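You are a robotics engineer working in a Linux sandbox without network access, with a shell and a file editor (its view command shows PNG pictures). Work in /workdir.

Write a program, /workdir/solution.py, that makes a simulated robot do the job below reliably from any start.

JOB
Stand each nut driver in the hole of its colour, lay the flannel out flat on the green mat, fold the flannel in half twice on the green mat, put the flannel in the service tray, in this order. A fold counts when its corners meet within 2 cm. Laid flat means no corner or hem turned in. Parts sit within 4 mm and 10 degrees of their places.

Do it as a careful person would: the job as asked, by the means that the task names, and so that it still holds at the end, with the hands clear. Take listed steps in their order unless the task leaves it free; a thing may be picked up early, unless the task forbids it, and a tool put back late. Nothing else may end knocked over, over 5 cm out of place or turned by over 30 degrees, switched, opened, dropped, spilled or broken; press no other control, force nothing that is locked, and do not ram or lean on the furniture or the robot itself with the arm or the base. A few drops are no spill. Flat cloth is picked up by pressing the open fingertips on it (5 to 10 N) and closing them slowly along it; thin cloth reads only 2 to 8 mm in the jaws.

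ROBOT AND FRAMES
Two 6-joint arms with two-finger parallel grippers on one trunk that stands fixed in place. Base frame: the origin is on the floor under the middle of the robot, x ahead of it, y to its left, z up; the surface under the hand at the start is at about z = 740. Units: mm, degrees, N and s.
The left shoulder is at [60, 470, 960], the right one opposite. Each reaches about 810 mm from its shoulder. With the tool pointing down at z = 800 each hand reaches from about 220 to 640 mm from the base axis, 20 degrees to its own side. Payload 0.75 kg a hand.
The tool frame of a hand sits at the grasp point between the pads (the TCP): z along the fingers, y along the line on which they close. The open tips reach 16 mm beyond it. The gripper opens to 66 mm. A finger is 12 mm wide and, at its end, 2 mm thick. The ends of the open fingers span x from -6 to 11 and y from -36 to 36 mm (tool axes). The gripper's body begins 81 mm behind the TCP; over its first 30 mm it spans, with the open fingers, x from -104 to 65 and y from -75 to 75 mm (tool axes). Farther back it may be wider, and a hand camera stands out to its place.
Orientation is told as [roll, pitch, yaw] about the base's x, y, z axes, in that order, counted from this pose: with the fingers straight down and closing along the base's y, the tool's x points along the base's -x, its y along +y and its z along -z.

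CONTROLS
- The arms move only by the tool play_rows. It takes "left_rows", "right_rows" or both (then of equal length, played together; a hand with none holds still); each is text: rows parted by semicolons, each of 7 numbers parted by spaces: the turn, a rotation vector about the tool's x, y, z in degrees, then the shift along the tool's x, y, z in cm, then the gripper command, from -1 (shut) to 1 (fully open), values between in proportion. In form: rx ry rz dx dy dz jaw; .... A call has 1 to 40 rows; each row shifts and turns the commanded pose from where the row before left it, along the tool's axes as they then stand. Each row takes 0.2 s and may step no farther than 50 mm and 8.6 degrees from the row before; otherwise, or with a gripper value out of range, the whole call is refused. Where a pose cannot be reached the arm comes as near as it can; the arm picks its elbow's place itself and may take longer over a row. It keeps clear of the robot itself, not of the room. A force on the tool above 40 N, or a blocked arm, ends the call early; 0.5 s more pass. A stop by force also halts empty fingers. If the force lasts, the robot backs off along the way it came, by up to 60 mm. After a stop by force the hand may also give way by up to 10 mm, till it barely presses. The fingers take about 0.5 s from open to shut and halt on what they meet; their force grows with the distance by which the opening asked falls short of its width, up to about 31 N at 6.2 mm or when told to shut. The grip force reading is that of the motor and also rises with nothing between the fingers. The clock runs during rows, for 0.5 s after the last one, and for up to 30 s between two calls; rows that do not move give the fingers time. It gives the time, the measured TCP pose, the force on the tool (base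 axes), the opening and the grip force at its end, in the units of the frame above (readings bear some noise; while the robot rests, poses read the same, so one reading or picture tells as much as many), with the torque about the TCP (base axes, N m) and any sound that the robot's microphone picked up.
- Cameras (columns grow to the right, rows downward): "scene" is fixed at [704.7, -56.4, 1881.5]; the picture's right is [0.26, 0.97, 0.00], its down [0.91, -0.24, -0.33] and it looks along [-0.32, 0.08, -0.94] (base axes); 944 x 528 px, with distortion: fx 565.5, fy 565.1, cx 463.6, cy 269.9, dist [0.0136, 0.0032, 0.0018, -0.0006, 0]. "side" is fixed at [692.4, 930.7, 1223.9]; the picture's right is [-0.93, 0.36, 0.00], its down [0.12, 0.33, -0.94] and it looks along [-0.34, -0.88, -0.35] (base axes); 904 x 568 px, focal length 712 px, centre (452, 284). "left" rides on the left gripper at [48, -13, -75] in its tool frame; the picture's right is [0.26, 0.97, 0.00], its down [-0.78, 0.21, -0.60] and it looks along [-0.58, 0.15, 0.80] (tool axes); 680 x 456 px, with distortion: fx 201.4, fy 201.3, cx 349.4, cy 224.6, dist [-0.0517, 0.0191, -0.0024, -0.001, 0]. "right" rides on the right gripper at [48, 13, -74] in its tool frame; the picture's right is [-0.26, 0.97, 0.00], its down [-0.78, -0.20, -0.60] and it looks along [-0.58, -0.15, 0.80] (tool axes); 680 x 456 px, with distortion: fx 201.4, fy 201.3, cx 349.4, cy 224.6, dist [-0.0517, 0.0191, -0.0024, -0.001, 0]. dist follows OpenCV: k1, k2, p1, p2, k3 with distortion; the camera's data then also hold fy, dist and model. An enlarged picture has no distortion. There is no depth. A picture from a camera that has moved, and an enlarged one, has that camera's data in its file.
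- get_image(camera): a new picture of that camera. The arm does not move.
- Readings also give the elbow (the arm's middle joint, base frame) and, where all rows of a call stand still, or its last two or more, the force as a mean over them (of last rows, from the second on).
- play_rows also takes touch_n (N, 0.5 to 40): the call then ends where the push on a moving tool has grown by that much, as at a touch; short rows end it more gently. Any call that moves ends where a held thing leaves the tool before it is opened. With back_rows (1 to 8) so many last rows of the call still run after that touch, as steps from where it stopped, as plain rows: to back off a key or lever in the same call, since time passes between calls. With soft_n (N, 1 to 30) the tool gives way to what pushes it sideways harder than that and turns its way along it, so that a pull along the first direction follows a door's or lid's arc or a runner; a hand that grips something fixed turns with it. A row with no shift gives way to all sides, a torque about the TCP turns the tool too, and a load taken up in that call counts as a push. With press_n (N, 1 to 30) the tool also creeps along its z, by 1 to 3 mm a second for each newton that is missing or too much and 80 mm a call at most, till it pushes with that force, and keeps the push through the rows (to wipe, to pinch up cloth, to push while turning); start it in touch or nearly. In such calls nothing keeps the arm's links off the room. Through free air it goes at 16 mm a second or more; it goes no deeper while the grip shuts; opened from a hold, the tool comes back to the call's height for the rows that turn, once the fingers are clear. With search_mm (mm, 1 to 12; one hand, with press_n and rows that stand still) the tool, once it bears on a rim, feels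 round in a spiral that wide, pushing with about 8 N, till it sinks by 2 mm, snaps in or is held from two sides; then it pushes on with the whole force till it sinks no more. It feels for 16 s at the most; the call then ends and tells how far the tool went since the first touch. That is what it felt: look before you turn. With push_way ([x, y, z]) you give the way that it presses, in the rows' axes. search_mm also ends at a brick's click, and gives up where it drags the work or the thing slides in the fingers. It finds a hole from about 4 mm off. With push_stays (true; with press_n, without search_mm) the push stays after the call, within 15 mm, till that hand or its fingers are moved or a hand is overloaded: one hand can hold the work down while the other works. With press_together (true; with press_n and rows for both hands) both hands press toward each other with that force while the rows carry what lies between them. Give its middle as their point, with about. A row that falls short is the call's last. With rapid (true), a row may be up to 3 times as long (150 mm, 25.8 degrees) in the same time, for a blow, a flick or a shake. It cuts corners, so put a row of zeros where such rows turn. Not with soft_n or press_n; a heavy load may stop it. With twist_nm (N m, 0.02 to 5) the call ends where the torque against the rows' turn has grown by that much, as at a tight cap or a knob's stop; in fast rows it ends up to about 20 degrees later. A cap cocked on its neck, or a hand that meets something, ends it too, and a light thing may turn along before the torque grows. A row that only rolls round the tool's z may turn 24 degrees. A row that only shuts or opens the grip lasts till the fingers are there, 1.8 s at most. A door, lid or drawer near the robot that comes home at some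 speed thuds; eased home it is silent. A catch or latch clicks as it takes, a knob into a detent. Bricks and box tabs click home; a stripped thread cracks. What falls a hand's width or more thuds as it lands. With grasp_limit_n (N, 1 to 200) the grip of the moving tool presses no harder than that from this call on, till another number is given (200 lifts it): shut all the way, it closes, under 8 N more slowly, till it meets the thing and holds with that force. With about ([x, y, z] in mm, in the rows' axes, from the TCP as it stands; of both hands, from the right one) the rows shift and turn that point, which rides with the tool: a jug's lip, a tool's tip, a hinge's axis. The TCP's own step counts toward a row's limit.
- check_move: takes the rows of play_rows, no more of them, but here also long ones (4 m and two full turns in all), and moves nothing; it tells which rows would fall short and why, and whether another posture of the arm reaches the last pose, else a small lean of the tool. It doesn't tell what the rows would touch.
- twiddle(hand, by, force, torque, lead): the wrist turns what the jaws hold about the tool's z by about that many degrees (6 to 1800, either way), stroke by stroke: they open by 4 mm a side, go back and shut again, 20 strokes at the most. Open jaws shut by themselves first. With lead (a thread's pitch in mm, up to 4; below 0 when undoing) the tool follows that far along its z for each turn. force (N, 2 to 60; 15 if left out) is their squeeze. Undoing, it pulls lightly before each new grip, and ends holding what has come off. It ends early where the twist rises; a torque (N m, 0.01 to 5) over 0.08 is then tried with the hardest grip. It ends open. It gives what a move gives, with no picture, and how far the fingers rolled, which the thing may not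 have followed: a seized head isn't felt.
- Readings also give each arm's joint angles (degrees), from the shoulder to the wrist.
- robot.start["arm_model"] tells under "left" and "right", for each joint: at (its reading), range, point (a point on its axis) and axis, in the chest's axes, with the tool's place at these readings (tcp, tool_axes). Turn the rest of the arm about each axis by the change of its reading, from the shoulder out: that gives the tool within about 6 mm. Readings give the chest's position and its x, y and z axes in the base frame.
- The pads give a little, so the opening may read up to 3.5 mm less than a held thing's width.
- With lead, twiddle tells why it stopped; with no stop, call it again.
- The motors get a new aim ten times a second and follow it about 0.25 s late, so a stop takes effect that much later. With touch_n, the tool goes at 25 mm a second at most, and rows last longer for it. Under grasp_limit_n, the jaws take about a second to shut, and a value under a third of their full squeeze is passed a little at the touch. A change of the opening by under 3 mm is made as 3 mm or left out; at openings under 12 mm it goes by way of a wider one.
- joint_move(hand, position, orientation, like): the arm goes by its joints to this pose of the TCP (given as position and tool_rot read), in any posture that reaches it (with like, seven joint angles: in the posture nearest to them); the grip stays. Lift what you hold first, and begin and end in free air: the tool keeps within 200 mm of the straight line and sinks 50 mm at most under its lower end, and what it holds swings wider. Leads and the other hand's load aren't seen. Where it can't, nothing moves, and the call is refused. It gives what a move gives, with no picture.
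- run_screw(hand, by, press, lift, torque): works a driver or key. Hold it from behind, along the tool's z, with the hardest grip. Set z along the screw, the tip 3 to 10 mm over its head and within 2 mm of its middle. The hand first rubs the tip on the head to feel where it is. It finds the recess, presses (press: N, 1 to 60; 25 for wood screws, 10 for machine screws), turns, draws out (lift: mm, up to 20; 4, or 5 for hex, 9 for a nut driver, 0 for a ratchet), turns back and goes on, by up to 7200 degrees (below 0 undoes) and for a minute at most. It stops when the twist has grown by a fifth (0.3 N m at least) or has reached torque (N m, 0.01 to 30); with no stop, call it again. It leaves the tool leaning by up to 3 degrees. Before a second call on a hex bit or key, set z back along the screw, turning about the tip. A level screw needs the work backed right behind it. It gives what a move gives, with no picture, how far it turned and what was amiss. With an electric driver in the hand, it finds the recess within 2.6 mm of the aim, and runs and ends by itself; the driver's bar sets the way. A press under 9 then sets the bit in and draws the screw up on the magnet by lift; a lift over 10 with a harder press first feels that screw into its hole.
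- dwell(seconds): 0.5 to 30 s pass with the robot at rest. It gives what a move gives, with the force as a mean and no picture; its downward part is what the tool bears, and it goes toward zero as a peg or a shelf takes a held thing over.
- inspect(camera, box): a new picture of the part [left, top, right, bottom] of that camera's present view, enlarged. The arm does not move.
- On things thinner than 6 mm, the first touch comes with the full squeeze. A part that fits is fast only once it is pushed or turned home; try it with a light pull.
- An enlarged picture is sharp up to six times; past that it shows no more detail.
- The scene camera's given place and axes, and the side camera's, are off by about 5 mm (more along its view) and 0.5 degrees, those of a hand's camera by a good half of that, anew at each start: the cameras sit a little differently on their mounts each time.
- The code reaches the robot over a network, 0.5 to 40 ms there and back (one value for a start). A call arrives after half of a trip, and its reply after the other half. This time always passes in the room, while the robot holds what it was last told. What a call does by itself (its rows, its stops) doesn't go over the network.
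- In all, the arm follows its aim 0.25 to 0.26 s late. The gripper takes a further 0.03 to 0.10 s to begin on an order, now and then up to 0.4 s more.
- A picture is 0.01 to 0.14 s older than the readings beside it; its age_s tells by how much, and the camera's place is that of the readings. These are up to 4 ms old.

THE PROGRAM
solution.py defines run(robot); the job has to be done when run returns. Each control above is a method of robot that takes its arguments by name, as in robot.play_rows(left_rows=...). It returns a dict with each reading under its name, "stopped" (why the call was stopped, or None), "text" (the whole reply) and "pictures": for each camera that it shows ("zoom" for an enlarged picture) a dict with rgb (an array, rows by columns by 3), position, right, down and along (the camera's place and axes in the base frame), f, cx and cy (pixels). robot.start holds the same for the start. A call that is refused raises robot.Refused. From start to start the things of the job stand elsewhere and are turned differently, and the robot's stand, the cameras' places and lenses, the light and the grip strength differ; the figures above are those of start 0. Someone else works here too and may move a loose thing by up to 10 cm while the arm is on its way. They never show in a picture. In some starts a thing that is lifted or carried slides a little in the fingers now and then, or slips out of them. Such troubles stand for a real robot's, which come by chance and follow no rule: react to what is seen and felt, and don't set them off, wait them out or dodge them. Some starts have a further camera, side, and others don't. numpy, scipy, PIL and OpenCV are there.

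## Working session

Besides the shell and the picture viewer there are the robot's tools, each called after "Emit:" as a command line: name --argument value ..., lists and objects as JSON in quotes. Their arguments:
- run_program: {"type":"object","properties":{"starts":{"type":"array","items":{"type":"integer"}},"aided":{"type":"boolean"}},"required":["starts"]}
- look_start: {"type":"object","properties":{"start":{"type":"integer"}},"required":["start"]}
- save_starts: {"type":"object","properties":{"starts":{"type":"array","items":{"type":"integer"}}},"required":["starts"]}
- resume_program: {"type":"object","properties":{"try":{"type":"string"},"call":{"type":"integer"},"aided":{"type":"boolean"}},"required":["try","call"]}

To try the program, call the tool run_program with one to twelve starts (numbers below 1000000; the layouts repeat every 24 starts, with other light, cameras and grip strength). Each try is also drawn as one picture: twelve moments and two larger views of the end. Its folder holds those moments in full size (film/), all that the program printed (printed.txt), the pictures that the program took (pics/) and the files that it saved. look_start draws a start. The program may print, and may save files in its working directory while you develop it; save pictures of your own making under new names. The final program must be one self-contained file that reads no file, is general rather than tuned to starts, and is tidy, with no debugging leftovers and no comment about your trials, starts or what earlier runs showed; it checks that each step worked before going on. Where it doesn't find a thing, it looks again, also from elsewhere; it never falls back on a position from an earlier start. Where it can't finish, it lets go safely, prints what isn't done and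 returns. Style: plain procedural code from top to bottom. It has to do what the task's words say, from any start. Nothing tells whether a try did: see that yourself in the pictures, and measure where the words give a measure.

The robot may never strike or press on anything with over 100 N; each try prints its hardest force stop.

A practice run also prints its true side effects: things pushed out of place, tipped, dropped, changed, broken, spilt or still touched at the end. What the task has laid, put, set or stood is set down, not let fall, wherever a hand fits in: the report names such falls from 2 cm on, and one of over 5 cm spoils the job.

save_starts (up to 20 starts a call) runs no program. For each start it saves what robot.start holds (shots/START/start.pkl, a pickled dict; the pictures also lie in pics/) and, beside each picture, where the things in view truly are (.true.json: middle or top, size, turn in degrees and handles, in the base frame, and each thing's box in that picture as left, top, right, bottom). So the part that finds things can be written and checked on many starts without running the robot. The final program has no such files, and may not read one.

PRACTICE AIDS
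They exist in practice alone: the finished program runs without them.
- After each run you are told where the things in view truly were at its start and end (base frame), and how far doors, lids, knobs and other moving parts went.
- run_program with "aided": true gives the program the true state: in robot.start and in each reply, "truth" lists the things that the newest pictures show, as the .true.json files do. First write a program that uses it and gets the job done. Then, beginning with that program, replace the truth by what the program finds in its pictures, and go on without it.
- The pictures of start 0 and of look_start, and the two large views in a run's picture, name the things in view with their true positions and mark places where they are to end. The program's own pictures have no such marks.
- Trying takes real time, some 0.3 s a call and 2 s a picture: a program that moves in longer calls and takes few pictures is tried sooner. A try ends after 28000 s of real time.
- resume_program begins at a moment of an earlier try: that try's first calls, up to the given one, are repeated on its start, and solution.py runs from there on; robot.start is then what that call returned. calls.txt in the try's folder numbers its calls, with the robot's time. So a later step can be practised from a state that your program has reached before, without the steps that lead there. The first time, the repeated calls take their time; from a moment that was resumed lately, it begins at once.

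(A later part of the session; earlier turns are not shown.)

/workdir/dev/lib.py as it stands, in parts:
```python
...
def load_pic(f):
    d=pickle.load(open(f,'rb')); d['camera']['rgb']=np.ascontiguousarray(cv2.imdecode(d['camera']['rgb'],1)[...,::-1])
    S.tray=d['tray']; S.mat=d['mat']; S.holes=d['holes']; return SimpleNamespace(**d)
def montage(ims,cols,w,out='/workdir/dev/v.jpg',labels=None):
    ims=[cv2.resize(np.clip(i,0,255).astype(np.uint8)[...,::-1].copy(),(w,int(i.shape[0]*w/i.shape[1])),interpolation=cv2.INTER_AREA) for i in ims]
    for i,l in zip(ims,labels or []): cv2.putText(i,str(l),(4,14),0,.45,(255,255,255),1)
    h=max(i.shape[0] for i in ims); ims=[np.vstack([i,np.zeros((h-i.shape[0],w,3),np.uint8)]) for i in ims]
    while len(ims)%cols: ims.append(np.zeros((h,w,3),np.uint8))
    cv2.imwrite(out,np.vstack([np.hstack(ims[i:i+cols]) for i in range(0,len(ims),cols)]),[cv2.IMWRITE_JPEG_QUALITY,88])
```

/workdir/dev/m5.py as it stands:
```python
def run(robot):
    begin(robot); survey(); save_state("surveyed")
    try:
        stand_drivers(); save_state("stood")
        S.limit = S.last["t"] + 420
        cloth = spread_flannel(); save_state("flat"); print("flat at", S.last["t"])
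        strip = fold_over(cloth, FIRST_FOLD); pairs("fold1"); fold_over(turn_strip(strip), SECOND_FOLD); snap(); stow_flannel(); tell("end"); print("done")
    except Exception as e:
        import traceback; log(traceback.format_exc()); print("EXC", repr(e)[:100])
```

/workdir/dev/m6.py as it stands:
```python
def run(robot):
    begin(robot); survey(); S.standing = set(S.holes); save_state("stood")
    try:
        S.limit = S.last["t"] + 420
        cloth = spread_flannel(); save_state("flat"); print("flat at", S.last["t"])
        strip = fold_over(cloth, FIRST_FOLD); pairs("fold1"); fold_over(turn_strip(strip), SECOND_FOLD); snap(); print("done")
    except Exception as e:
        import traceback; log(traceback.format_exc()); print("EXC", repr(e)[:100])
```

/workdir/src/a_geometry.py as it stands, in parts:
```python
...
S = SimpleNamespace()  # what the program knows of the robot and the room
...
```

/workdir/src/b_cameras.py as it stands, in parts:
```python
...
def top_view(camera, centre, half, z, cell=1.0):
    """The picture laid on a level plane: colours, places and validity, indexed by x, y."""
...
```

```bash
cd /workdir; for d in runs/074_start* runs/053_start*; do echo $d $(grep -a -A1 "^HELD [ps]" $d/log.txt | grep -a "^\[" | grep -ao "w[0-9.]* g[0-9]*" | tr '\n' ',' | sed 's/ //g'); done; grep -a "left the tool" runs/074_*/log.txt runs/053_*/log.txt | grep -av TEXT | sed 's/e\[[^]]*\]//g; s/q\[[^]]*\]//g; s/F\[[^]]*\]//g' | cut -c1-190
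```

```text
runs/074_start11 w1.9g33,w1.6g18,w9.2g26,w1.6g21,w1.6g33,w30.0g0,w2.2g29,w1.1g33,w0.0g0,w1.9g19,
runs/074_start12 w2.7g33,w2.1g25,w3.3g11,w2.1g29,w1.8g8,w0.0g4,w2.1g32,
runs/074_start13 w3.9g26,w2.3g26,w2.3g26,w3.2g26,w2.1g25,
runs/074_start29 w2.3g19,w2.1g4,w2.3g18,w0.0g0,w1.8g22,w2.0g22,w1.8g5,w2.0g8,w2.0g22,w2.3g5,w2.3g10,w2.2g22,w2.0g22,w2.5g22,
runs/074_start31 w2.1g33,w2.3g25,w2.6g7,w2.3g33,w2.4g33,w2.6g14,w1.9g33,w1.5g33,w1.9g10,w2.0g5,w2.3g33,w2.7g10,w2.9g33,w3.2g34,
runs/074_start38 w2.4g24,w2.4g23,w0.0g18,w1.8g23,w2.4g4,w1.8g7,w2.8g6,w1.8g23,w2.4g9,w1.8g11,
runs/074_start4 w1.1g32,w2.7g7,w2.2g33,w1.6g10,w0.0g26,w5.4g24,
runs/074_start42 w4.0g33,w0.9g30,w2.2g33,w29.9g0,w2.4g29,
runs/074_start44 w4.3g20,w2.2g7,w3.2g25,w2.2g33,w1.8g11,w1.8g33,w2.2g33,w1.1g33,
runs/074_start8 w2.6g20,w3.5g19,w29.8g0,w2.2g20,w1.9g2,w1.9g20,w1.9g17,
runs/053_start0 w2.0g32,w1.7g31,w2.3g32,w1.7g31,w2.3g20,w2.0g31,w2.0g31,w1.7g31,w2.0g31,w2.0g31,w2.3g31,w2.3g31,w2.3g31,w30.0g0,w1.7g25,
runs/053_start1 w1.5g20,w2.4g20,w1.9g20,w2.3g20,w1.6g20,w2.4g20,
runs/053_start14 w1.2g15,w1.9g6,w1.7g24,w2.4g24,w0.0g15,w1.7g24,w30.0g0,w2.4g24,w2.2g4,w2.6g2,
runs/053_start18 w2.0g33,w2.6g16,w2.5g11,w2.9g8,w2.2g33,w2.9g6,w2.9g4,w2.3g33,w2.0g8,w1.3g33,w1.8g32,w1.4g33,
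runs/053_start2 w30.0g0,w2.8g32,w1.5g33,w1.2g33,w1.8g33,w2.5g13,w2.0g33,w1.5g33,w2.8g4,w1.2g33,w1.8g33,w1.2g33,
runs/053_start20 w1.9g31,w2.4g6,w3.0g31,w2.7g10,w2.2g30,w1.9g31,w2.2g31,w1.6g31,w1.9g31,w1.4g31,w2.4g31,w1.9g31,w2.2g31,
runs/053_start3 w1.9g33,w2.2g33,w3.2g4,w1.9g6,w1.9g33,w1.9g18,w1.6g33,w1.4g29,w1.6g33,w1.1g33,w2.7g3,w1.9g3,
runs/053_start5 w1.5g32,w2.5g17,w2.5g8,w2.2g32,w1.9g6,
runs/053_start6 w29.9g0,w2.3g18,w2.1g21,w2.3g8,w1.6g21,w2.1g4,w1.8g20,w2.1g5,w2.6g4,w1.8g21,w2.1g5,
runs/053_start7 w2.1g33,w2.1g6,w0.0g26,w2.4g33,w1.8g19,w1.5g24,w2.1g5,w1.8g7,w2.4g6,w0.0g26,
runs/074_start12/log.txt:[ 791  569.0] n4  | l [307.8 -69.8 741.1]    w1.8 g8 | r [ 320.6 -392.8  760.7]    w0.0 g4 stopped in row 4 (right hand): the held thing left the tool; the commanded
runs/074_start13/log.txt:[ 110  107.5] n4  | l [376.1 348.1 801. ]    w0.0 g21 stopped in row 4 (left hand): the held thing left the tool; the commanded pose is now the measured one
runs/074_start29/log.txt:[ 257  295.2] n11 {'press_n': 7.0} | r [ 534.1 -290.7  744.7]    w6.9 g0 stopped in row 7 (right hand): the held thing left the tool; the commanded pose is now the m
runs/074_start29/log.txt:[ 451  424.7] n15  | l [421.2  21.  879.9]    w0.0 g0 | r [ 428.1 -331.1  884. ]    w1.8 g22 stopped in row 7 (left hand): the held thing left the tool; the commande
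runs/074_start38/log.txt:[ 473  416.3] n17  | l [437.6 194.  793.4]    w2.4 g23 | r [ 346.9 -132.1  798.6]    w0.0 g18 stopped in row 3 (right hand): the held thing left the tool; the comman
runs/074_start4/log.txt:[ 472  395.6] n11 {'press_n': 7.0} | r [ 386.4 -288.9  744.1]    w15.9 g1 stopped in row 6 (right hand): the held thing left the tool; the commanded pose is now the m
runs/074_start4/log.txt:[ 948  604.6] n4  | l [501.2 116.1 743.5]    w1.6 g10 | r [ 380. -237.  760.]    w0.0 g26 stopped in row 4 (right hand): the held thing left the tool; the commanded p
runs/074_start8/log.txt:[ 910  598.9] n19  | l [543.9  13.4 953.4]    w0.6 g0 | r [ 548.4 -355.9  944.6]    w1.9 g20 stopped in row 7 (left hand): the held thing left the tool; the commanded
runs/053_start0/log.txt:[1032  490.8] n4  | r [ 539.6 -314.2  757.5]    w0.0 g17 stopped in row 4 (right hand): the held thing left the tool; the commanded pose is now the measured one
runs/053_start14/log.txt:[ 281  166.7] n1  | l [ 295.5  208.7 1099.8]    w0.0 g0 | r [ 293.8 -181.7 1097.6]    w1.7 g24 stopped in row 1 (left hand): the held thing left the tool; the comman
runs/053_start14/log.txt:[ 667  344.2] n4  | r [ 260.6 -205.4  765. ]    w0.0 g18 stopped in row 4 (right hand): the held thing left the tool; the commanded pose is now the measured one
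runs/053_start7/log.txt:[ 890  492.7] n4  | r [ 459.1 -334.8  758.2]    w0.0 g26 stopped in row 4 (right hand): the held thing left the tool; the commanded pose is now the measured one
```

```bash
cd /workdir; cat > dev/t44.py <<'EOF'
exec(open('/workdir/dev/lib.py').read())
ims=[];labs=[]
for a in sys.argv[1:]:
    r,s,n=a.split('_'); p=load_pic('/workdir/runs/%s_start%s/c%03d_scenez.pkl'%(r,s,int(n)))
    t=[o for o in (p.truth or []) if o['name']=='flannel' and 'own_corners' in o]
    if t: print(a,(np.array(t[0]['own_corners'])-np.r_[S.mat[:2],740]).astype(int).tolist(),t[0].get('lies_open'),t[0]['top_z'])
    ims.append(top_view(p.camera,S.mat[:2],(225,250),743,0.8)[0]); labs.append(a)
montage(ims,int(os.environ.get('COLS',3)),int(os.environ.get('W',600)),labels=labs)
EOF
python3 dev/t44.py 074_29_57 074_29_61 074_38_85 074_38_89 074_31_62 074_31_56
```

```text
074_29_57 [[-162, 208, 1], [-170, -182, 2], [163, -196, 10], [162, 181, 10]] 1.0 755.0
074_29_61 [[143, 227, 1], [137, -154, 11], [-176, -172, 4], [-177, 207, 6]] 0.99 757.0
074_38_85 [[196, 192, 8], [185, -183, 1], [-113, -205, 10], [-122, 185, 3]] 0.97 758.0
074_38_89 [[-111, 187, 1], [-147, -202, 4], [186, -214, 1], [195, 176, 11]] 0.99 758.0
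074_31_62 [[135, -179, 7], [134, 208, 15], [-185, 210, 6], [-180, -179, 6]] 0.94 757.0
074_31_56 [[-172, -180, 1], [-201, 212, 1], [92, 241, 1], [88, -108, 1]] 0.93 757.0
```

View /workdir/dev/v.jpg

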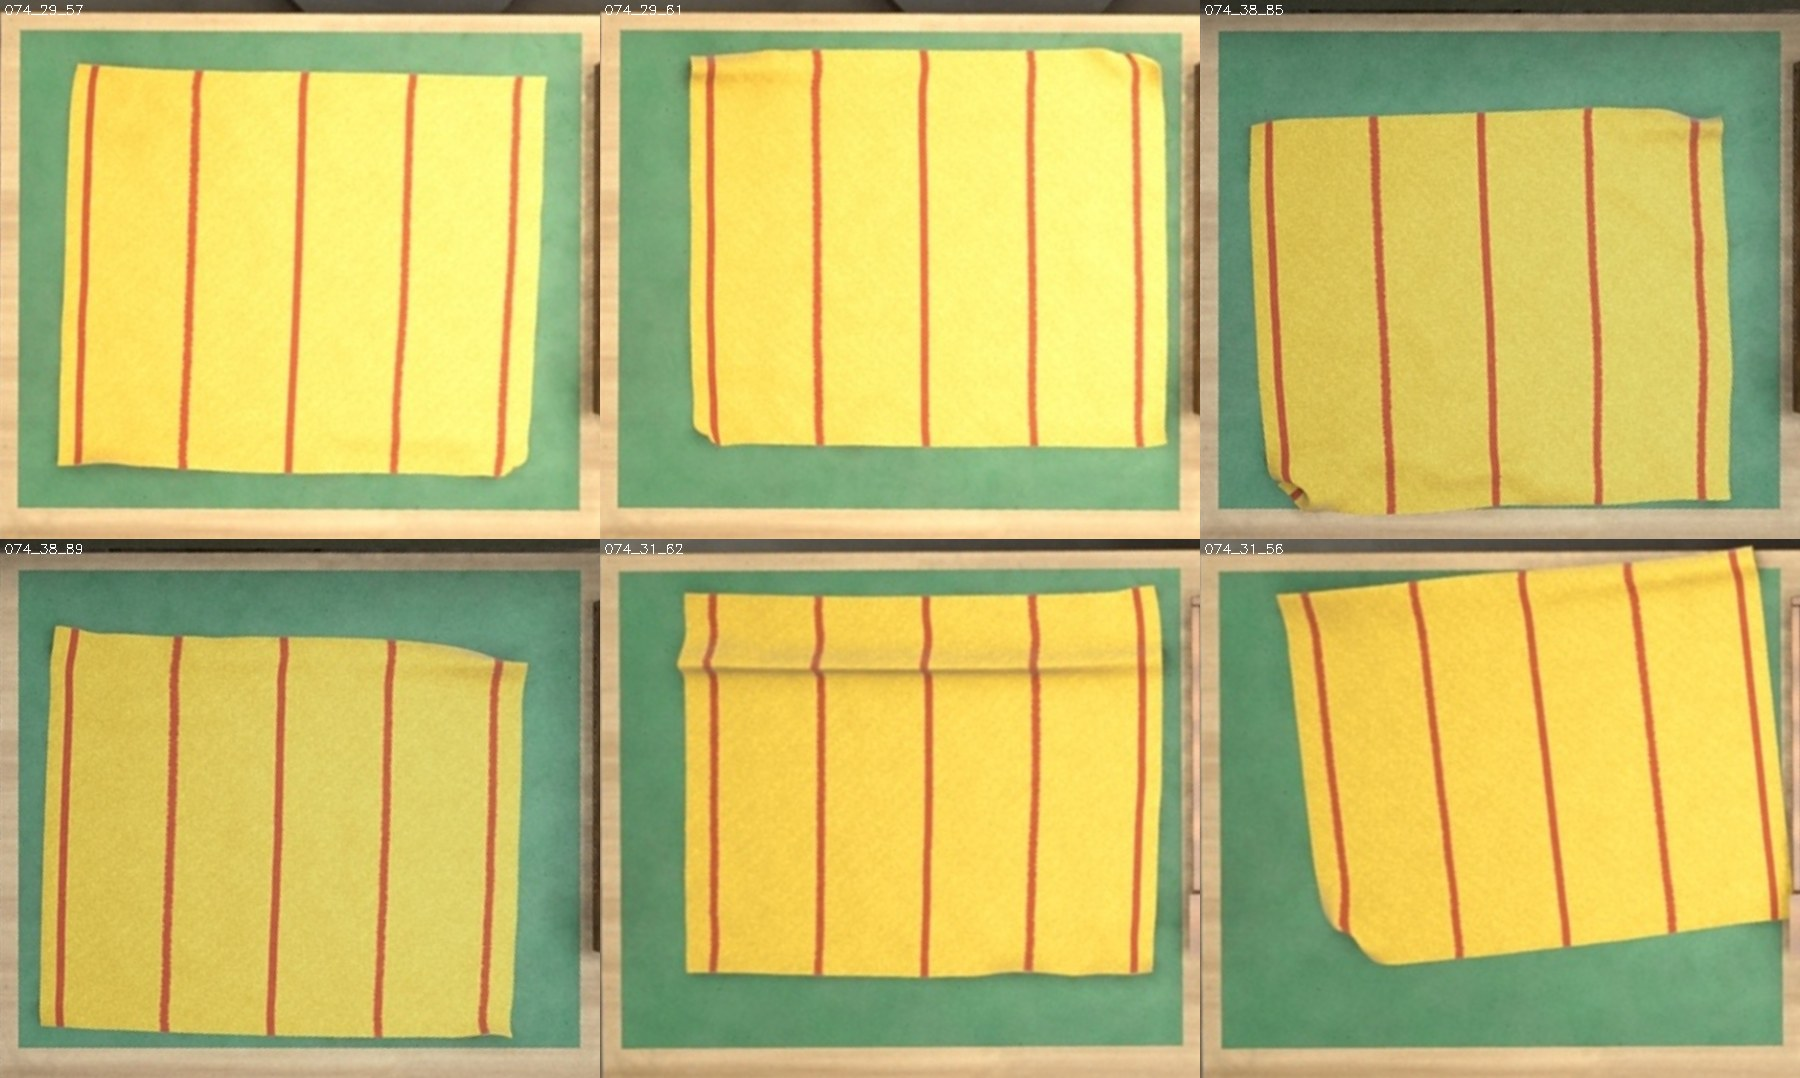

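```bash
cd /workdir; wc -l src/*.py dev/m5.py dev/m6.py; cat src/a_geometry.py src/d_motion.py
```

```text
   192 src/a_geometry.py
   115 src/b_cameras.py
   229 src/c_landmarks.py
   288 src/d_motion.py
    67 src/e_survey.py
   221 src/f_drivers.py
   172 src/g_standing.py
   165 src/h_cloth_sight.py
    66 src/i_hanging_sight.py
   264 src/j_cloth_moves.py
   244 src/k_spreading.py
   138 src/l_folding.py
    57 src/m_stowing.py
   155 src/y_dev.py
     9 dev/m5.py
     8 dev/m6.py
  2390 total
"""Stand six nut drivers in their holes, then spread, fold and stow a flannel.

Units are mm, degrees and N in the robot's base frame. A pose is a pair (position, axes).
"""
import re
import time, pickle  # DEV
from types import SimpleNamespace

import cv2
import numpy as np
from scipy import ndimage
from scipy.optimize import least_squares, linear_sum_assignment
from scipy.spatial.transform import Rotation

HANDS = ("left", "right")
UP = np.array([0.0, 0.0, 1.0])
FINGERS_DOWN = np.diag([-1.0, 1.0, -1.0])

# The arms.
SHOULDER = {"left": np.array([60.0, 470.0, 960.0]), "right": np.array([60.0, -470.0, 960.0])}
JOINT_SIGN = {"left": np.array([-1, 1, 1, -1, 1, -1]), "right": np.ones(6)}
JOINT_LOW = np.array([-170.0, -100.0, 22.0, -171.0, -101.0, -171.0])
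JOINT_HIGH = np.array([170.0, 68.6, 172.0, 171.0, 122.0, 171.0])
UPPER_ARM, FOREARM, WRIST = np.array([59.5, 0.0, 300.0]), 300.0, 199.75
TIP = np.array([5.0, 0.0, 16.0])  # between the fingertips, in the tool's axes
FULLY_OPEN = 66.0

# The workplace. The tray's x runs from its near wall to its rail, from the row of holes.
TABLE_Z = 740.0
MAT_HALF = np.array([200.0, 235.0])
RAIL_Z, TRAY_FLOOR_Z = 798.0, 746.0
TRAY_OUTSIDE = ((-267.0, -165.0), (25.0, 165.0))
TRAY_INSIDE = ((-259.0, -157.0), (-25.0, 157.0))
HOLE_PITCH, RING_RADIUS = 52.0, 16.0

S = SimpleNamespace()  # what the program knows of the robot and the room


class Trouble(Exception):
    """A step could not be carried out."""


# ---------------------------------------------------------------- geometry

def unit(v):
    v = np.asarray(v, float)
    return v / (np.linalg.norm(v, axis=-1, keepdims=True) + 1e-12)


def length(v):
    return np.linalg.norm(v, axis=-1)


def at_height(xy, z):
    xy = np.asarray(xy, float)[..., :2]
    return np.concatenate([xy, np.full(xy.shape[:-1] + (1,), float(z))], -1)


def heading(v):
    return np.degrees(np.arctan2(v[1], v[0]))


def direction(angle):
    return np.array([np.cos(np.radians(angle)), np.sin(np.radians(angle))])


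def across(v):
    return np.array([-v[1], v[0]])


def wrap(angle, period=360.0):
    return (angle + period / 2) % period - period / 2


def turned(vector):
    return cv2.Rodrigues(np.radians(np.asarray(vector, float)))[0]


def turn_of(axes):
    return Rotation.from_matrix(axes).as_rotvec(degrees=True)


def about_z(angle):
    c, s = direction(angle)
    return np.array([[c, -s, 0.0], [s, c, 0.0], [0.0, 0.0, 1.0]])


def about_y(angle):
    c, s = direction(angle)
    return np.array([[c, 0.0, s], [0.0, 1.0, 0.0], [-s, 0.0, c]])


def tool_axes(yaw, lean=0.0):
    """Fingers down and closing across the yaw, their tips leaning toward the yaw."""
    return about_z(yaw) @ about_y(-lean) @ FINGERS_DOWN


def to_frame(frame, xy):
    """Base coordinates into those of a flat frame (x, y, yaw)."""
    return (np.asarray(xy, float)[..., :2] - frame[:2]) @ about_z(frame[2])[:2, :2]


def from_frame(frame, xy):
    return frame[:2] + np.asarray(xy, float)[..., :2] @ about_z(frame[2])[:2, :2].T


def within(frame, box, xy, margin=0.0):
    local = to_frame(frame, xy)
    return np.all((local > np.subtract(box[0], margin)) & (local < np.add(box[1], margin)), -1)


# ---------------------------------------------------------------- kinematics
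# An arm's model holds six offsets of its joints, the shift of its base and the base's tilt.
# Without one, the fitted model is meant; AS_READ gives the pose that the robot reports.

AS_READ = np.zeros(11)
TCP = np.zeros(3)


def arm_chain(hand, q, model=None):
    """The tool's pose, with the axes of the six joints and a point on each."""
    model = S.model[hand] if model is None else model
    q, shoulder = q + model[:6], SHOULDER[hand] + model[6:9]
    waist = turned([model[9], model[10], 0]) @ about_z(q[0])
    fore = waist @ about_y(q[1] + q[2])
    roll = fore @ about_z(q[3])
    axes = roll @ about_y(q[4]) @ about_z(q[5])
    elbow = shoulder + waist @ about_y(q[1]) @ UPPER_ARM
    wrist = elbow + FOREARM * fore[:, 2]
    spins = np.array([waist[:, 2], waist[:, 1], waist[:, 1], fore[:, 2], roll[:, 1], axes[:, 2]])
    return wrist + WRIST * axes[:, 2], axes, spins, np.array([shoulder, shoulder, elbow, wrist, wrist, wrist])


def tool_pose(hand, q, point=TCP, model=None):
    position, axes = arm_chain(hand, q, model)[:2]
    return position + axes @ point, axes


def solve_near(hand, place, axes, near, point=TIP, freedom=8.0, model=None):
    """Joint angles close to `near` that bring a point of the tool to a place.

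    The orientation gives way at the joints' ends and where the wrist is straight.
    """
    low, high = (JOINT_LOW, JOINT_HIGH) if model is None else (JOINT_LOW - 30, JOINT_HIGH + 30)
    q = np.clip(near, low, high)
    for _ in range(25):
        position, now, spins, points = arm_chain(hand, q, model)
        position = position + now @ point
        slope = np.vstack([np.radians(np.cross(spins, position - points).T) * 8, spins.T, np.eye(6) / freedom])
        error = np.r_[(place - position) * 8, turn_of(axes @ now.T), (near - q) / freedom]
        step = np.linalg.lstsq(slope, error, rcond=None)[0]
        stuck = ((q >= high) & (step > 0)) | ((q <= low) & (step < 0))
        if stuck.any():
            step = np.linalg.lstsq(slope * ~stuck, error, rcond=None)[0]
        size = np.abs(step).max()
        q = np.clip(q + step * min(1.0, 12.0 / (size + 1e-9)), low, high)
        if size < 0.01:
            break
    return q


def postures(hand, place, axes, point=TIP, margin=0.0):
    """All joint angles within the joints' ranges that give exactly this pose."""
    model = S.model[hand]
    level = turned([-model[9], -model[10], 0])
    wrist = level @ (place - axes @ (point + WRIST * UP) - SHOULDER[hand] - model[6:9])
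    upper = length(UPPER_ARM)
    cosine = (wrist @ wrist - upper ** 2 - FOREARM ** 2) / (2 * upper * FOREARM)
    if abs(cosine) > 1:
        return []
    bend, crank = np.degrees(np.arccos(cosine)), heading(UPPER_ARM[[2, 0]])
    q1, q3 = heading(wrist), bend + crank
    q2 = heading([wrist[2], length(wrist[:2])]) - heading([upper, 0] + FOREARM * direction(bend)) - crank
    rest = (about_z(q1) @ about_y(q2 + q3)).T @ level @ axes
    q4, q6 = heading(rest[:2, 2]), heading([-rest[2, 0], rest[2, 1]])
    q5 = np.degrees(np.arccos(np.clip(rest[2, 2], -1, 1)))
    found = wrap(np.array([[q1, q2, q3, q4, q5, q6], [q1, q2, q3, q4 + 180, -q5, q6 + 180]]) - model[:6])
    return [q for q in found if np.all((q > JOINT_LOW + margin) & (q < JOINT_HIGH - margin))]


def other_hand(hand):
    return HANDS[1 - HANDS.index(hand)]


def bearing(hand, place):
    return heading(np.asarray(place)[:2] - SHOULDER[hand][:2])


def distance_from(hand, place):
    return length(np.asarray(place)[..., :2] - SHOULDER[hand][:2])


# ---------------------------------------------------------------- moving the arms
# The joints stick: each comes to rest short of its command. So the command leads the wanted
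# angle in the direction of travel, by a lag that is learned on the way.

USUAL_LAG = np.array([[-0.25, -1.0, -0.7, -0.5, -0.35, -0.6], [0.25, 0.3, 0.7, 0.5, 0.35, 0.6]])
GRIPPER_CORNERS = np.array([[x, side * y, z] for side in (-1, 1) for x, y, z in (
    (5, 36, 16), (14, 38, -15), (22, 42, -45), (65, 45, -81), (0, 75, -81), (0, 75, -92), (-104, 25, -81), (-55, 0, -70))], float)
TRAVEL_Z = 915.0


def read_pose(reply, hand):
    axes = Rotation.from_euler("xyz", reply[hand + "_tool_rot"], degrees=True).as_matrix() @ FINGERS_DOWN
    return np.array(reply[hand + "_position"], float), axes


def note(reply):
    S.last = reply
    for hand in HANDS:
        rounded = np.delete(reply[hand + "_joint angles"], 2) * JOINT_SIGN[hand]
        S.reading[hand] = solve_near(hand, *read_pose(reply, hand), rounded, TCP, 3.0, AS_READ)


def begin(robot):
    S.robot = robot
    S.model = {hand: np.zeros(11) for hand in HANDS}
    S.mount = {name: np.zeros(6) for name in HANDS + ("scene",)}
    S.reading, S.holes, S.tray, S.standing, S.lying = {}, {}, None, set(), {}
    note(robot.start)
    S.goal = dict(S.reading)
    S.command = {hand: read_pose(robot.start, hand) for hand in HANDS}
    S.lead = {hand: np.zeros(6) for hand in HANDS}
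    S.lag = {hand: USUAL_LAG.copy() for hand in HANDS}
    S.opening = {hand: FULLY_OPEN for hand in HANDS}
    S.adrift = {hand: True for hand in HANDS}
    S.lens = {"scene": robot.start["pictures"]["scene"]}
    for hand in HANDS:
        place, axes = S.command[hand]
        S.lens[hand] = shifted(robot.start["pictures"][hand], axes.T, -axes.T @ place)


def width(hand):
    return S.last[hand + "_width"]


def now_at(hand, point=TIP):
    return tool_pose(hand, S.reading[hand], point)


def aimed_at(hand, point=TIP):
    return tool_pose(hand, S.goal[hand], point)


def go_by_joints(hand, q):
    """Command joint angles outright, which needs no straight path; returns whether that worked."""
    place, axes = tool_pose(hand, q, TCP, AS_READ)
    angles = Rotation.from_matrix(axes @ FINGERS_DOWN).as_euler("xyz", degrees=True)
    try:
        note(S.robot.joint_move(hand=hand, position=place.tolist(), orientation=angles.tolist(),
                                like=np.insert(q * JOINT_SIGN[hand], 2, 0.0).tolist()))
    except S.robot.Refused as refusal:
        log("joint move refused", refusal)  # DEV
        return False
    S.command[hand], S.adrift[hand] = (place, axes), bool(S.last["stopped"])
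    report([hand], 0, {"joints": 1}, S.last["stopped"])  # DEV
    return not S.adrift[hand]


def bulge(hand, q):
    """How far the fingertips stray from the straight line when the joints go to these angles."""
    ends = [tool_pose(hand, angles, TIP)[0] for angles in (S.reading[hand], q, (S.reading[hand] + q) / 2)]
    return length(ends[2] - (ends[0] + ends[1]) / 2)


def rows_for(commands, openings, pace):
    """Rows of text, the pose that each leaves commanded and the command that each belongs to."""
    rows, poses, sources = {hand: [] for hand in commands}, {hand: [S.command[hand]] for hand in commands}, []
    for i in range(len(next(iter(commands.values())))):
        aims = {hand: tool_pose(hand, commands[hand][i], TCP, AS_READ) for hand in commands}
        moves = {hand: (aims[hand][0] - poses[hand][-1][0], turn_of(poses[hand][-1][1].T @ aims[hand][1]))
                 for hand in commands}
        parts = max(int(max(length(shift) / 49.5, length(turn) / 8.5) / pace) + 1 for shift, turn in moves.values())
        sources += [i] * parts
        for hand, (shift, turn) in moves.items():
            for _ in range(parts):
                place, axes = poses[hand][-1]
                jaw = 2 * openings[hand][i] / FULLY_OPEN - 1
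                rows[hand].append(" ".join("%.4f" % v for v in (*turn / parts, *axes.T @ shift / parts / 10, jaw)))
                poses[hand].append((place + shift / parts, axes @ turned(turn / parts)))
    return rows, poses, sources


def play(commands, openings, **options):
    """Play commanded joint angles as rows; returns why the robot stopped early, or None."""
    rows, poses, sources = rows_for(commands, openings, 3 if "rapid" in options else 1)
    for first in range(0, len(sources), 40):
        note(S.robot.play_rows(**{hand + "_rows": "; ".join(rows[hand][first:first + 40]) for hand in rows}, **options))
        stopped, short = S.last["stopped"], re.search(r"row (\d+)[^()]*short", S.last["text"])
        for hand in commands:
            S.command[hand] = poses[hand][min(first + 40, len(sources))]
            S.opening[hand] = openings[hand][-1]
        report(commands, len(sources), options, stopped or (short and "fell short"))  # DEV
        if short and not stopped:
            i = sources[first + int(short.group(1)) - 1]
            if "this posture" in S.last["text"] and "body" not in S.last["text"] and all(
                    bulge(hand, commands[hand][i]) < 15 and go_by_joints(hand, commands[hand][i]) for hand in commands):
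                rest = [{hand: values[hand][i + 1:] for hand in commands} for values in (commands, openings)]
                return play(*rest, **options)
            stopped = "out of reach"
        if stopped or "press_n" in options:
            for hand in commands:
                axes = S.command[hand][1]
                S.goal[hand] = S.reading[hand]
                place, read_axes = tool_pose(hand, S.goal[hand] + S.lead[hand], TCP, AS_READ)
                S.command[hand] = (place, axes if length(turn_of(axes.T @ read_axes)) < 3 else read_axes)
                S.adrift[hand] = True
        if stopped:
            return stopped
    return None


def follow(paths, opening=None, **options):
    """Move through joint angles, one row each, the hands together."""
    count = max(len(path) for path in paths.values())
    commands, openings = {}, {}
    for hand, path in paths.items():
        commands[hand] = []
        for q in list(path) + [path[-1]] * (count - len(path)):
            if np.abs(q - S.goal[hand]).max() > 1e-6:
                S.lead[hand] = np.clip(S.lead[hand] + 8 * (q - S.goal[hand]), *S.lag[hand])
            S.goal[hand] = q
            commands[hand].append(q + S.lead[hand])
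        openings[hand] = np.broadcast_to(S.opening[hand] if opening is None else opening, count)
    return play(commands, openings, **options)


def anchor(hand):
    """In free air, set the command afresh after a stop has left it unknown."""
    q = S.reading[hand]
    if S.adrift[hand] and go_by_joints(hand, q + S.lead[hand]):
        S.goal[hand] = q


def settle(hands, tolerance=2.0, point=TIP):
    """In free air, nudge the joints that are off until the tool has come to where it is wanted."""
    for turn in range(4):
        commands = {}
        for hand in hands:
            if np.abs(S.goal[hand] - S.reading[hand]).max() > 3:
                S.goal[hand] = solve_near(hand, *aimed_at(hand, point), S.reading[hand], point)
            miss, lead, lag = S.goal[hand] - S.reading[hand], S.lead[hand], S.lag[hand]
            pushing = np.array([lead <= lag[0] + 1e-6, lead >= lag[1] - 1e-6])
            if turn == 0 and not S.adrift[hand]:
                lag[:] = np.sort(np.clip(lag + 0.4 * miss * pushing, USUAL_LAG - 1.2, USUAL_LAG + 1.2), 0)
            place = now_at(hand, point)[0]
            if length(place - aimed_at(hand, point)[0]) > tolerance:
                _, _, spins, points = arm_chain(hand, S.reading[hand])
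                matters = np.radians(np.abs(miss)) * length(np.cross(spins, place - points)) > 0.4 * tolerance
                middle, half = lag.mean(0), 0.4 * (lag[1] - lag[0])
                nudged = np.where(miss > 0, np.maximum(lead + 0.8 * miss, middle + half),
                                  np.minimum(lead + 0.8 * miss, middle - half))
                S.lead[hand] = np.where(matters, nudged, lead)
                if matters.any():
                    commands[hand] = [S.goal[hand] + S.lead[hand]]
        if not commands or play(commands, {hand: [S.opening[hand]] for hand in commands}):
            return


def line(hand, start, place, axes=None, point=TIP, step=36.0, count=None):
    """Joint angles along a straight line from those at `start`."""
    from_place, from_axes = tool_pose(hand, start, point)
    turn = np.zeros(3) if axes is None else turn_of(from_axes.T @ axes)
    count = count or int(max(length(place - from_place) / step, length(turn) / 6.5)) + 1
    path = [start]
    for share in np.arange(1, count + 1) / count:
        aim = from_place + share * (place - from_place)
        path.append(solve_near(hand, aim, from_axes @ turned(share * turn), path[-1], point))
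    return path[1:]


def move(hand, place, axes=None, point=TIP, step=36.0, opening=None, **options):
    return follow({hand: line(hand, S.goal[hand], place, axes, point, step)}, opening, **options)


def headroom(hand, q, load=(), ground=830.0):
    """How far the gripper and its load are above the ground and the things that stand on it."""
    points, as_read = (place + np.vstack([GRIPPER_CORNERS, *load]) @ axes.T
                       for place, axes in (tool_pose(hand, q), tool_pose(hand, q, TCP, AS_READ)))
    tops = np.where(np.minimum(points[:, 0], as_read[:, 0]) < 182, 864.0, ground)
    if S.holes:
        tops[within(S.tray, TRAY_OUTSIDE, points, 60 if ground > 785 else 0)] = 778.0 if ground > 730 else 765.0
        tops[within(S.tray, ((-25, -165), (25, 165)), points, 15)] = RAIL_Z + 8
        for colour in S.standing:
            tops[length(points[:, :2] - S.holes[colour]) < 42] = 888.0
    return (points[:, 2] - tops).min()


def arms_apart(hand, q):
    """The width of the widest upright gap between this arm and the other one as it stands."""
    ways, spread = direction(np.arange(0, 360, 10.0)), []
    for arm, angles in ((hand, q), (other_hand(hand), S.reading[other_hand(hand)])):
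        place, axes, _, joints = arm_chain(arm, angles)
        spread.append(((place + GRIPPER_CORNERS @ axes.T)[:, :2] @ ways, joints[:, :2] @ ways))
    return np.max(np.minimum(spread[0][0].min(0), spread[0][1].min(0) - 45) - np.maximum(spread[1][0].max(0), spread[1][1].max(0) + 45))


def swing(hand, start, end, load=(), spare=20.0, step=40.0):
    """Joint angles from one posture to another, raised where the gripper would come too low."""
    poses = [tool_pose(hand, start + share * (end - start)) for share in np.linspace(0, 1, 13)]
    count = int(12 * max(max(length(b[0] - a[0]) / step, length(turn_of(a[1].T @ b[1])) / 7.0)
                         for a, b in zip(poses, poses[1:]))) + 1
    count = max(count, int(np.abs(end - start).max() / 9) + 1)
    path = start + np.linspace(0, 1, count + 1)[:, None] * (end - start)
    for _ in range(3):
        lack = np.array([max(0.0, spare - headroom(hand, q, load)) for q in path])
        lack[[0, -1]] = 0
        if lack.max() < 2:
            break
        rows = np.arange(len(path))
        lift = np.max(lack[:, None] - 15.0 * np.abs(rows[:, None] - rows), 0).clip(0)
        for i in rows[1:-1]:
            place, axes = tool_pose(hand, path[i])
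            path[i] = solve_near(hand, place + lift[i] * UP, axes, path[i], TCP, 1.5)
    return list(path[1:])


def rise(hand, start, z):
    """Joint angles that take the fingertips straight up to a height, if they are lower."""
    tip = tool_pose(hand, start, TIP)[0]
    return line(hand, start, at_height(tip, z)) if tip[2] < z - 2 else [start]


def travel(hand, end, opening=None, floor=TRAVEL_Z):
    """Take an empty hand up, across and down to a posture."""
    for attempt in range(3):
        up = rise(hand, S.goal[hand], floor + 60 * attempt)
        down = rise(hand, end, floor + 60 * attempt)[::-1]
        if S.adrift[hand]:
            follow({hand: up})
            anchor(hand)
            up = [S.goal[hand]]
        if attempt == 2 and go_by_joints(hand, down[0]):
            S.goal[hand], up = down[0], down[:1]
        stopped = follow({hand: up + swing(hand, up[-1], down[0]) + down[1:] + [end]}, opening)
        if not stopped:
            if np.abs(S.reading[hand] - end).max() > 12 and bulge(hand, end) < 25:
                go_by_joints(hand, end + S.lead[hand])
            return
    raise Trouble("the %s arm was stopped on its way: %s" % (hand, stopped))


def nearest_posture(hand, options):
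    return min(options, key=lambda q: np.abs(q - S.goal[hand]).sum())


def set_opening(hands, opening, rows=2, **options):
    return follow({hand: [S.goal[hand]] * rows for hand in hands}, opening, **options)


def parking(hand, region):
    """A posture near the shoulder in which the hand hides nothing of a region from above."""
    outline = cv2.convexHull(project(camera_at("scene"), region).astype(np.float32))
    for inward in (0, 25, 50, 75):
        yaw = -inward if hand == "left" else inward
        place = at_height(SHOULDER[hand][:2] + 190 * direction(yaw), 990)
        q = nearest_posture(hand, postures(hand, place, tool_axes(yaw)))
        position, axes = tool_pose(hand, q)
        pixels = project(camera_at("scene"), position + GRIPPER_CORNERS @ axes.T)
        if all(cv2.pointPolygonTest(outline, tuple(pixel), True) < -4 for pixel in pixels):
            break
    return q


def park(hands, region):
    for hand in hands:
        q = parking(hand, region)
        if np.abs(q - S.goal[hand]).max() > 3:
            travel(hand, q)


def mat_corners(margin=0.0):
    return at_height(from_frame(S.mat, (MAT_HALF + margin) * np.array([[-1, -1], [1, -1], [1, 1], [-1, 1]])), TABLE_Z)


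def tray_corners(margin=0.0):
    (x0, y0), (x1, y1) = np.add(TRAY_OUTSIDE, [[-margin], [margin]])
    return at_height(from_frame(S.tray, [[x0, y0], [x1, y0], [x1, y1], [x0, y1]]), TRAY_FLOOR_Z)
```

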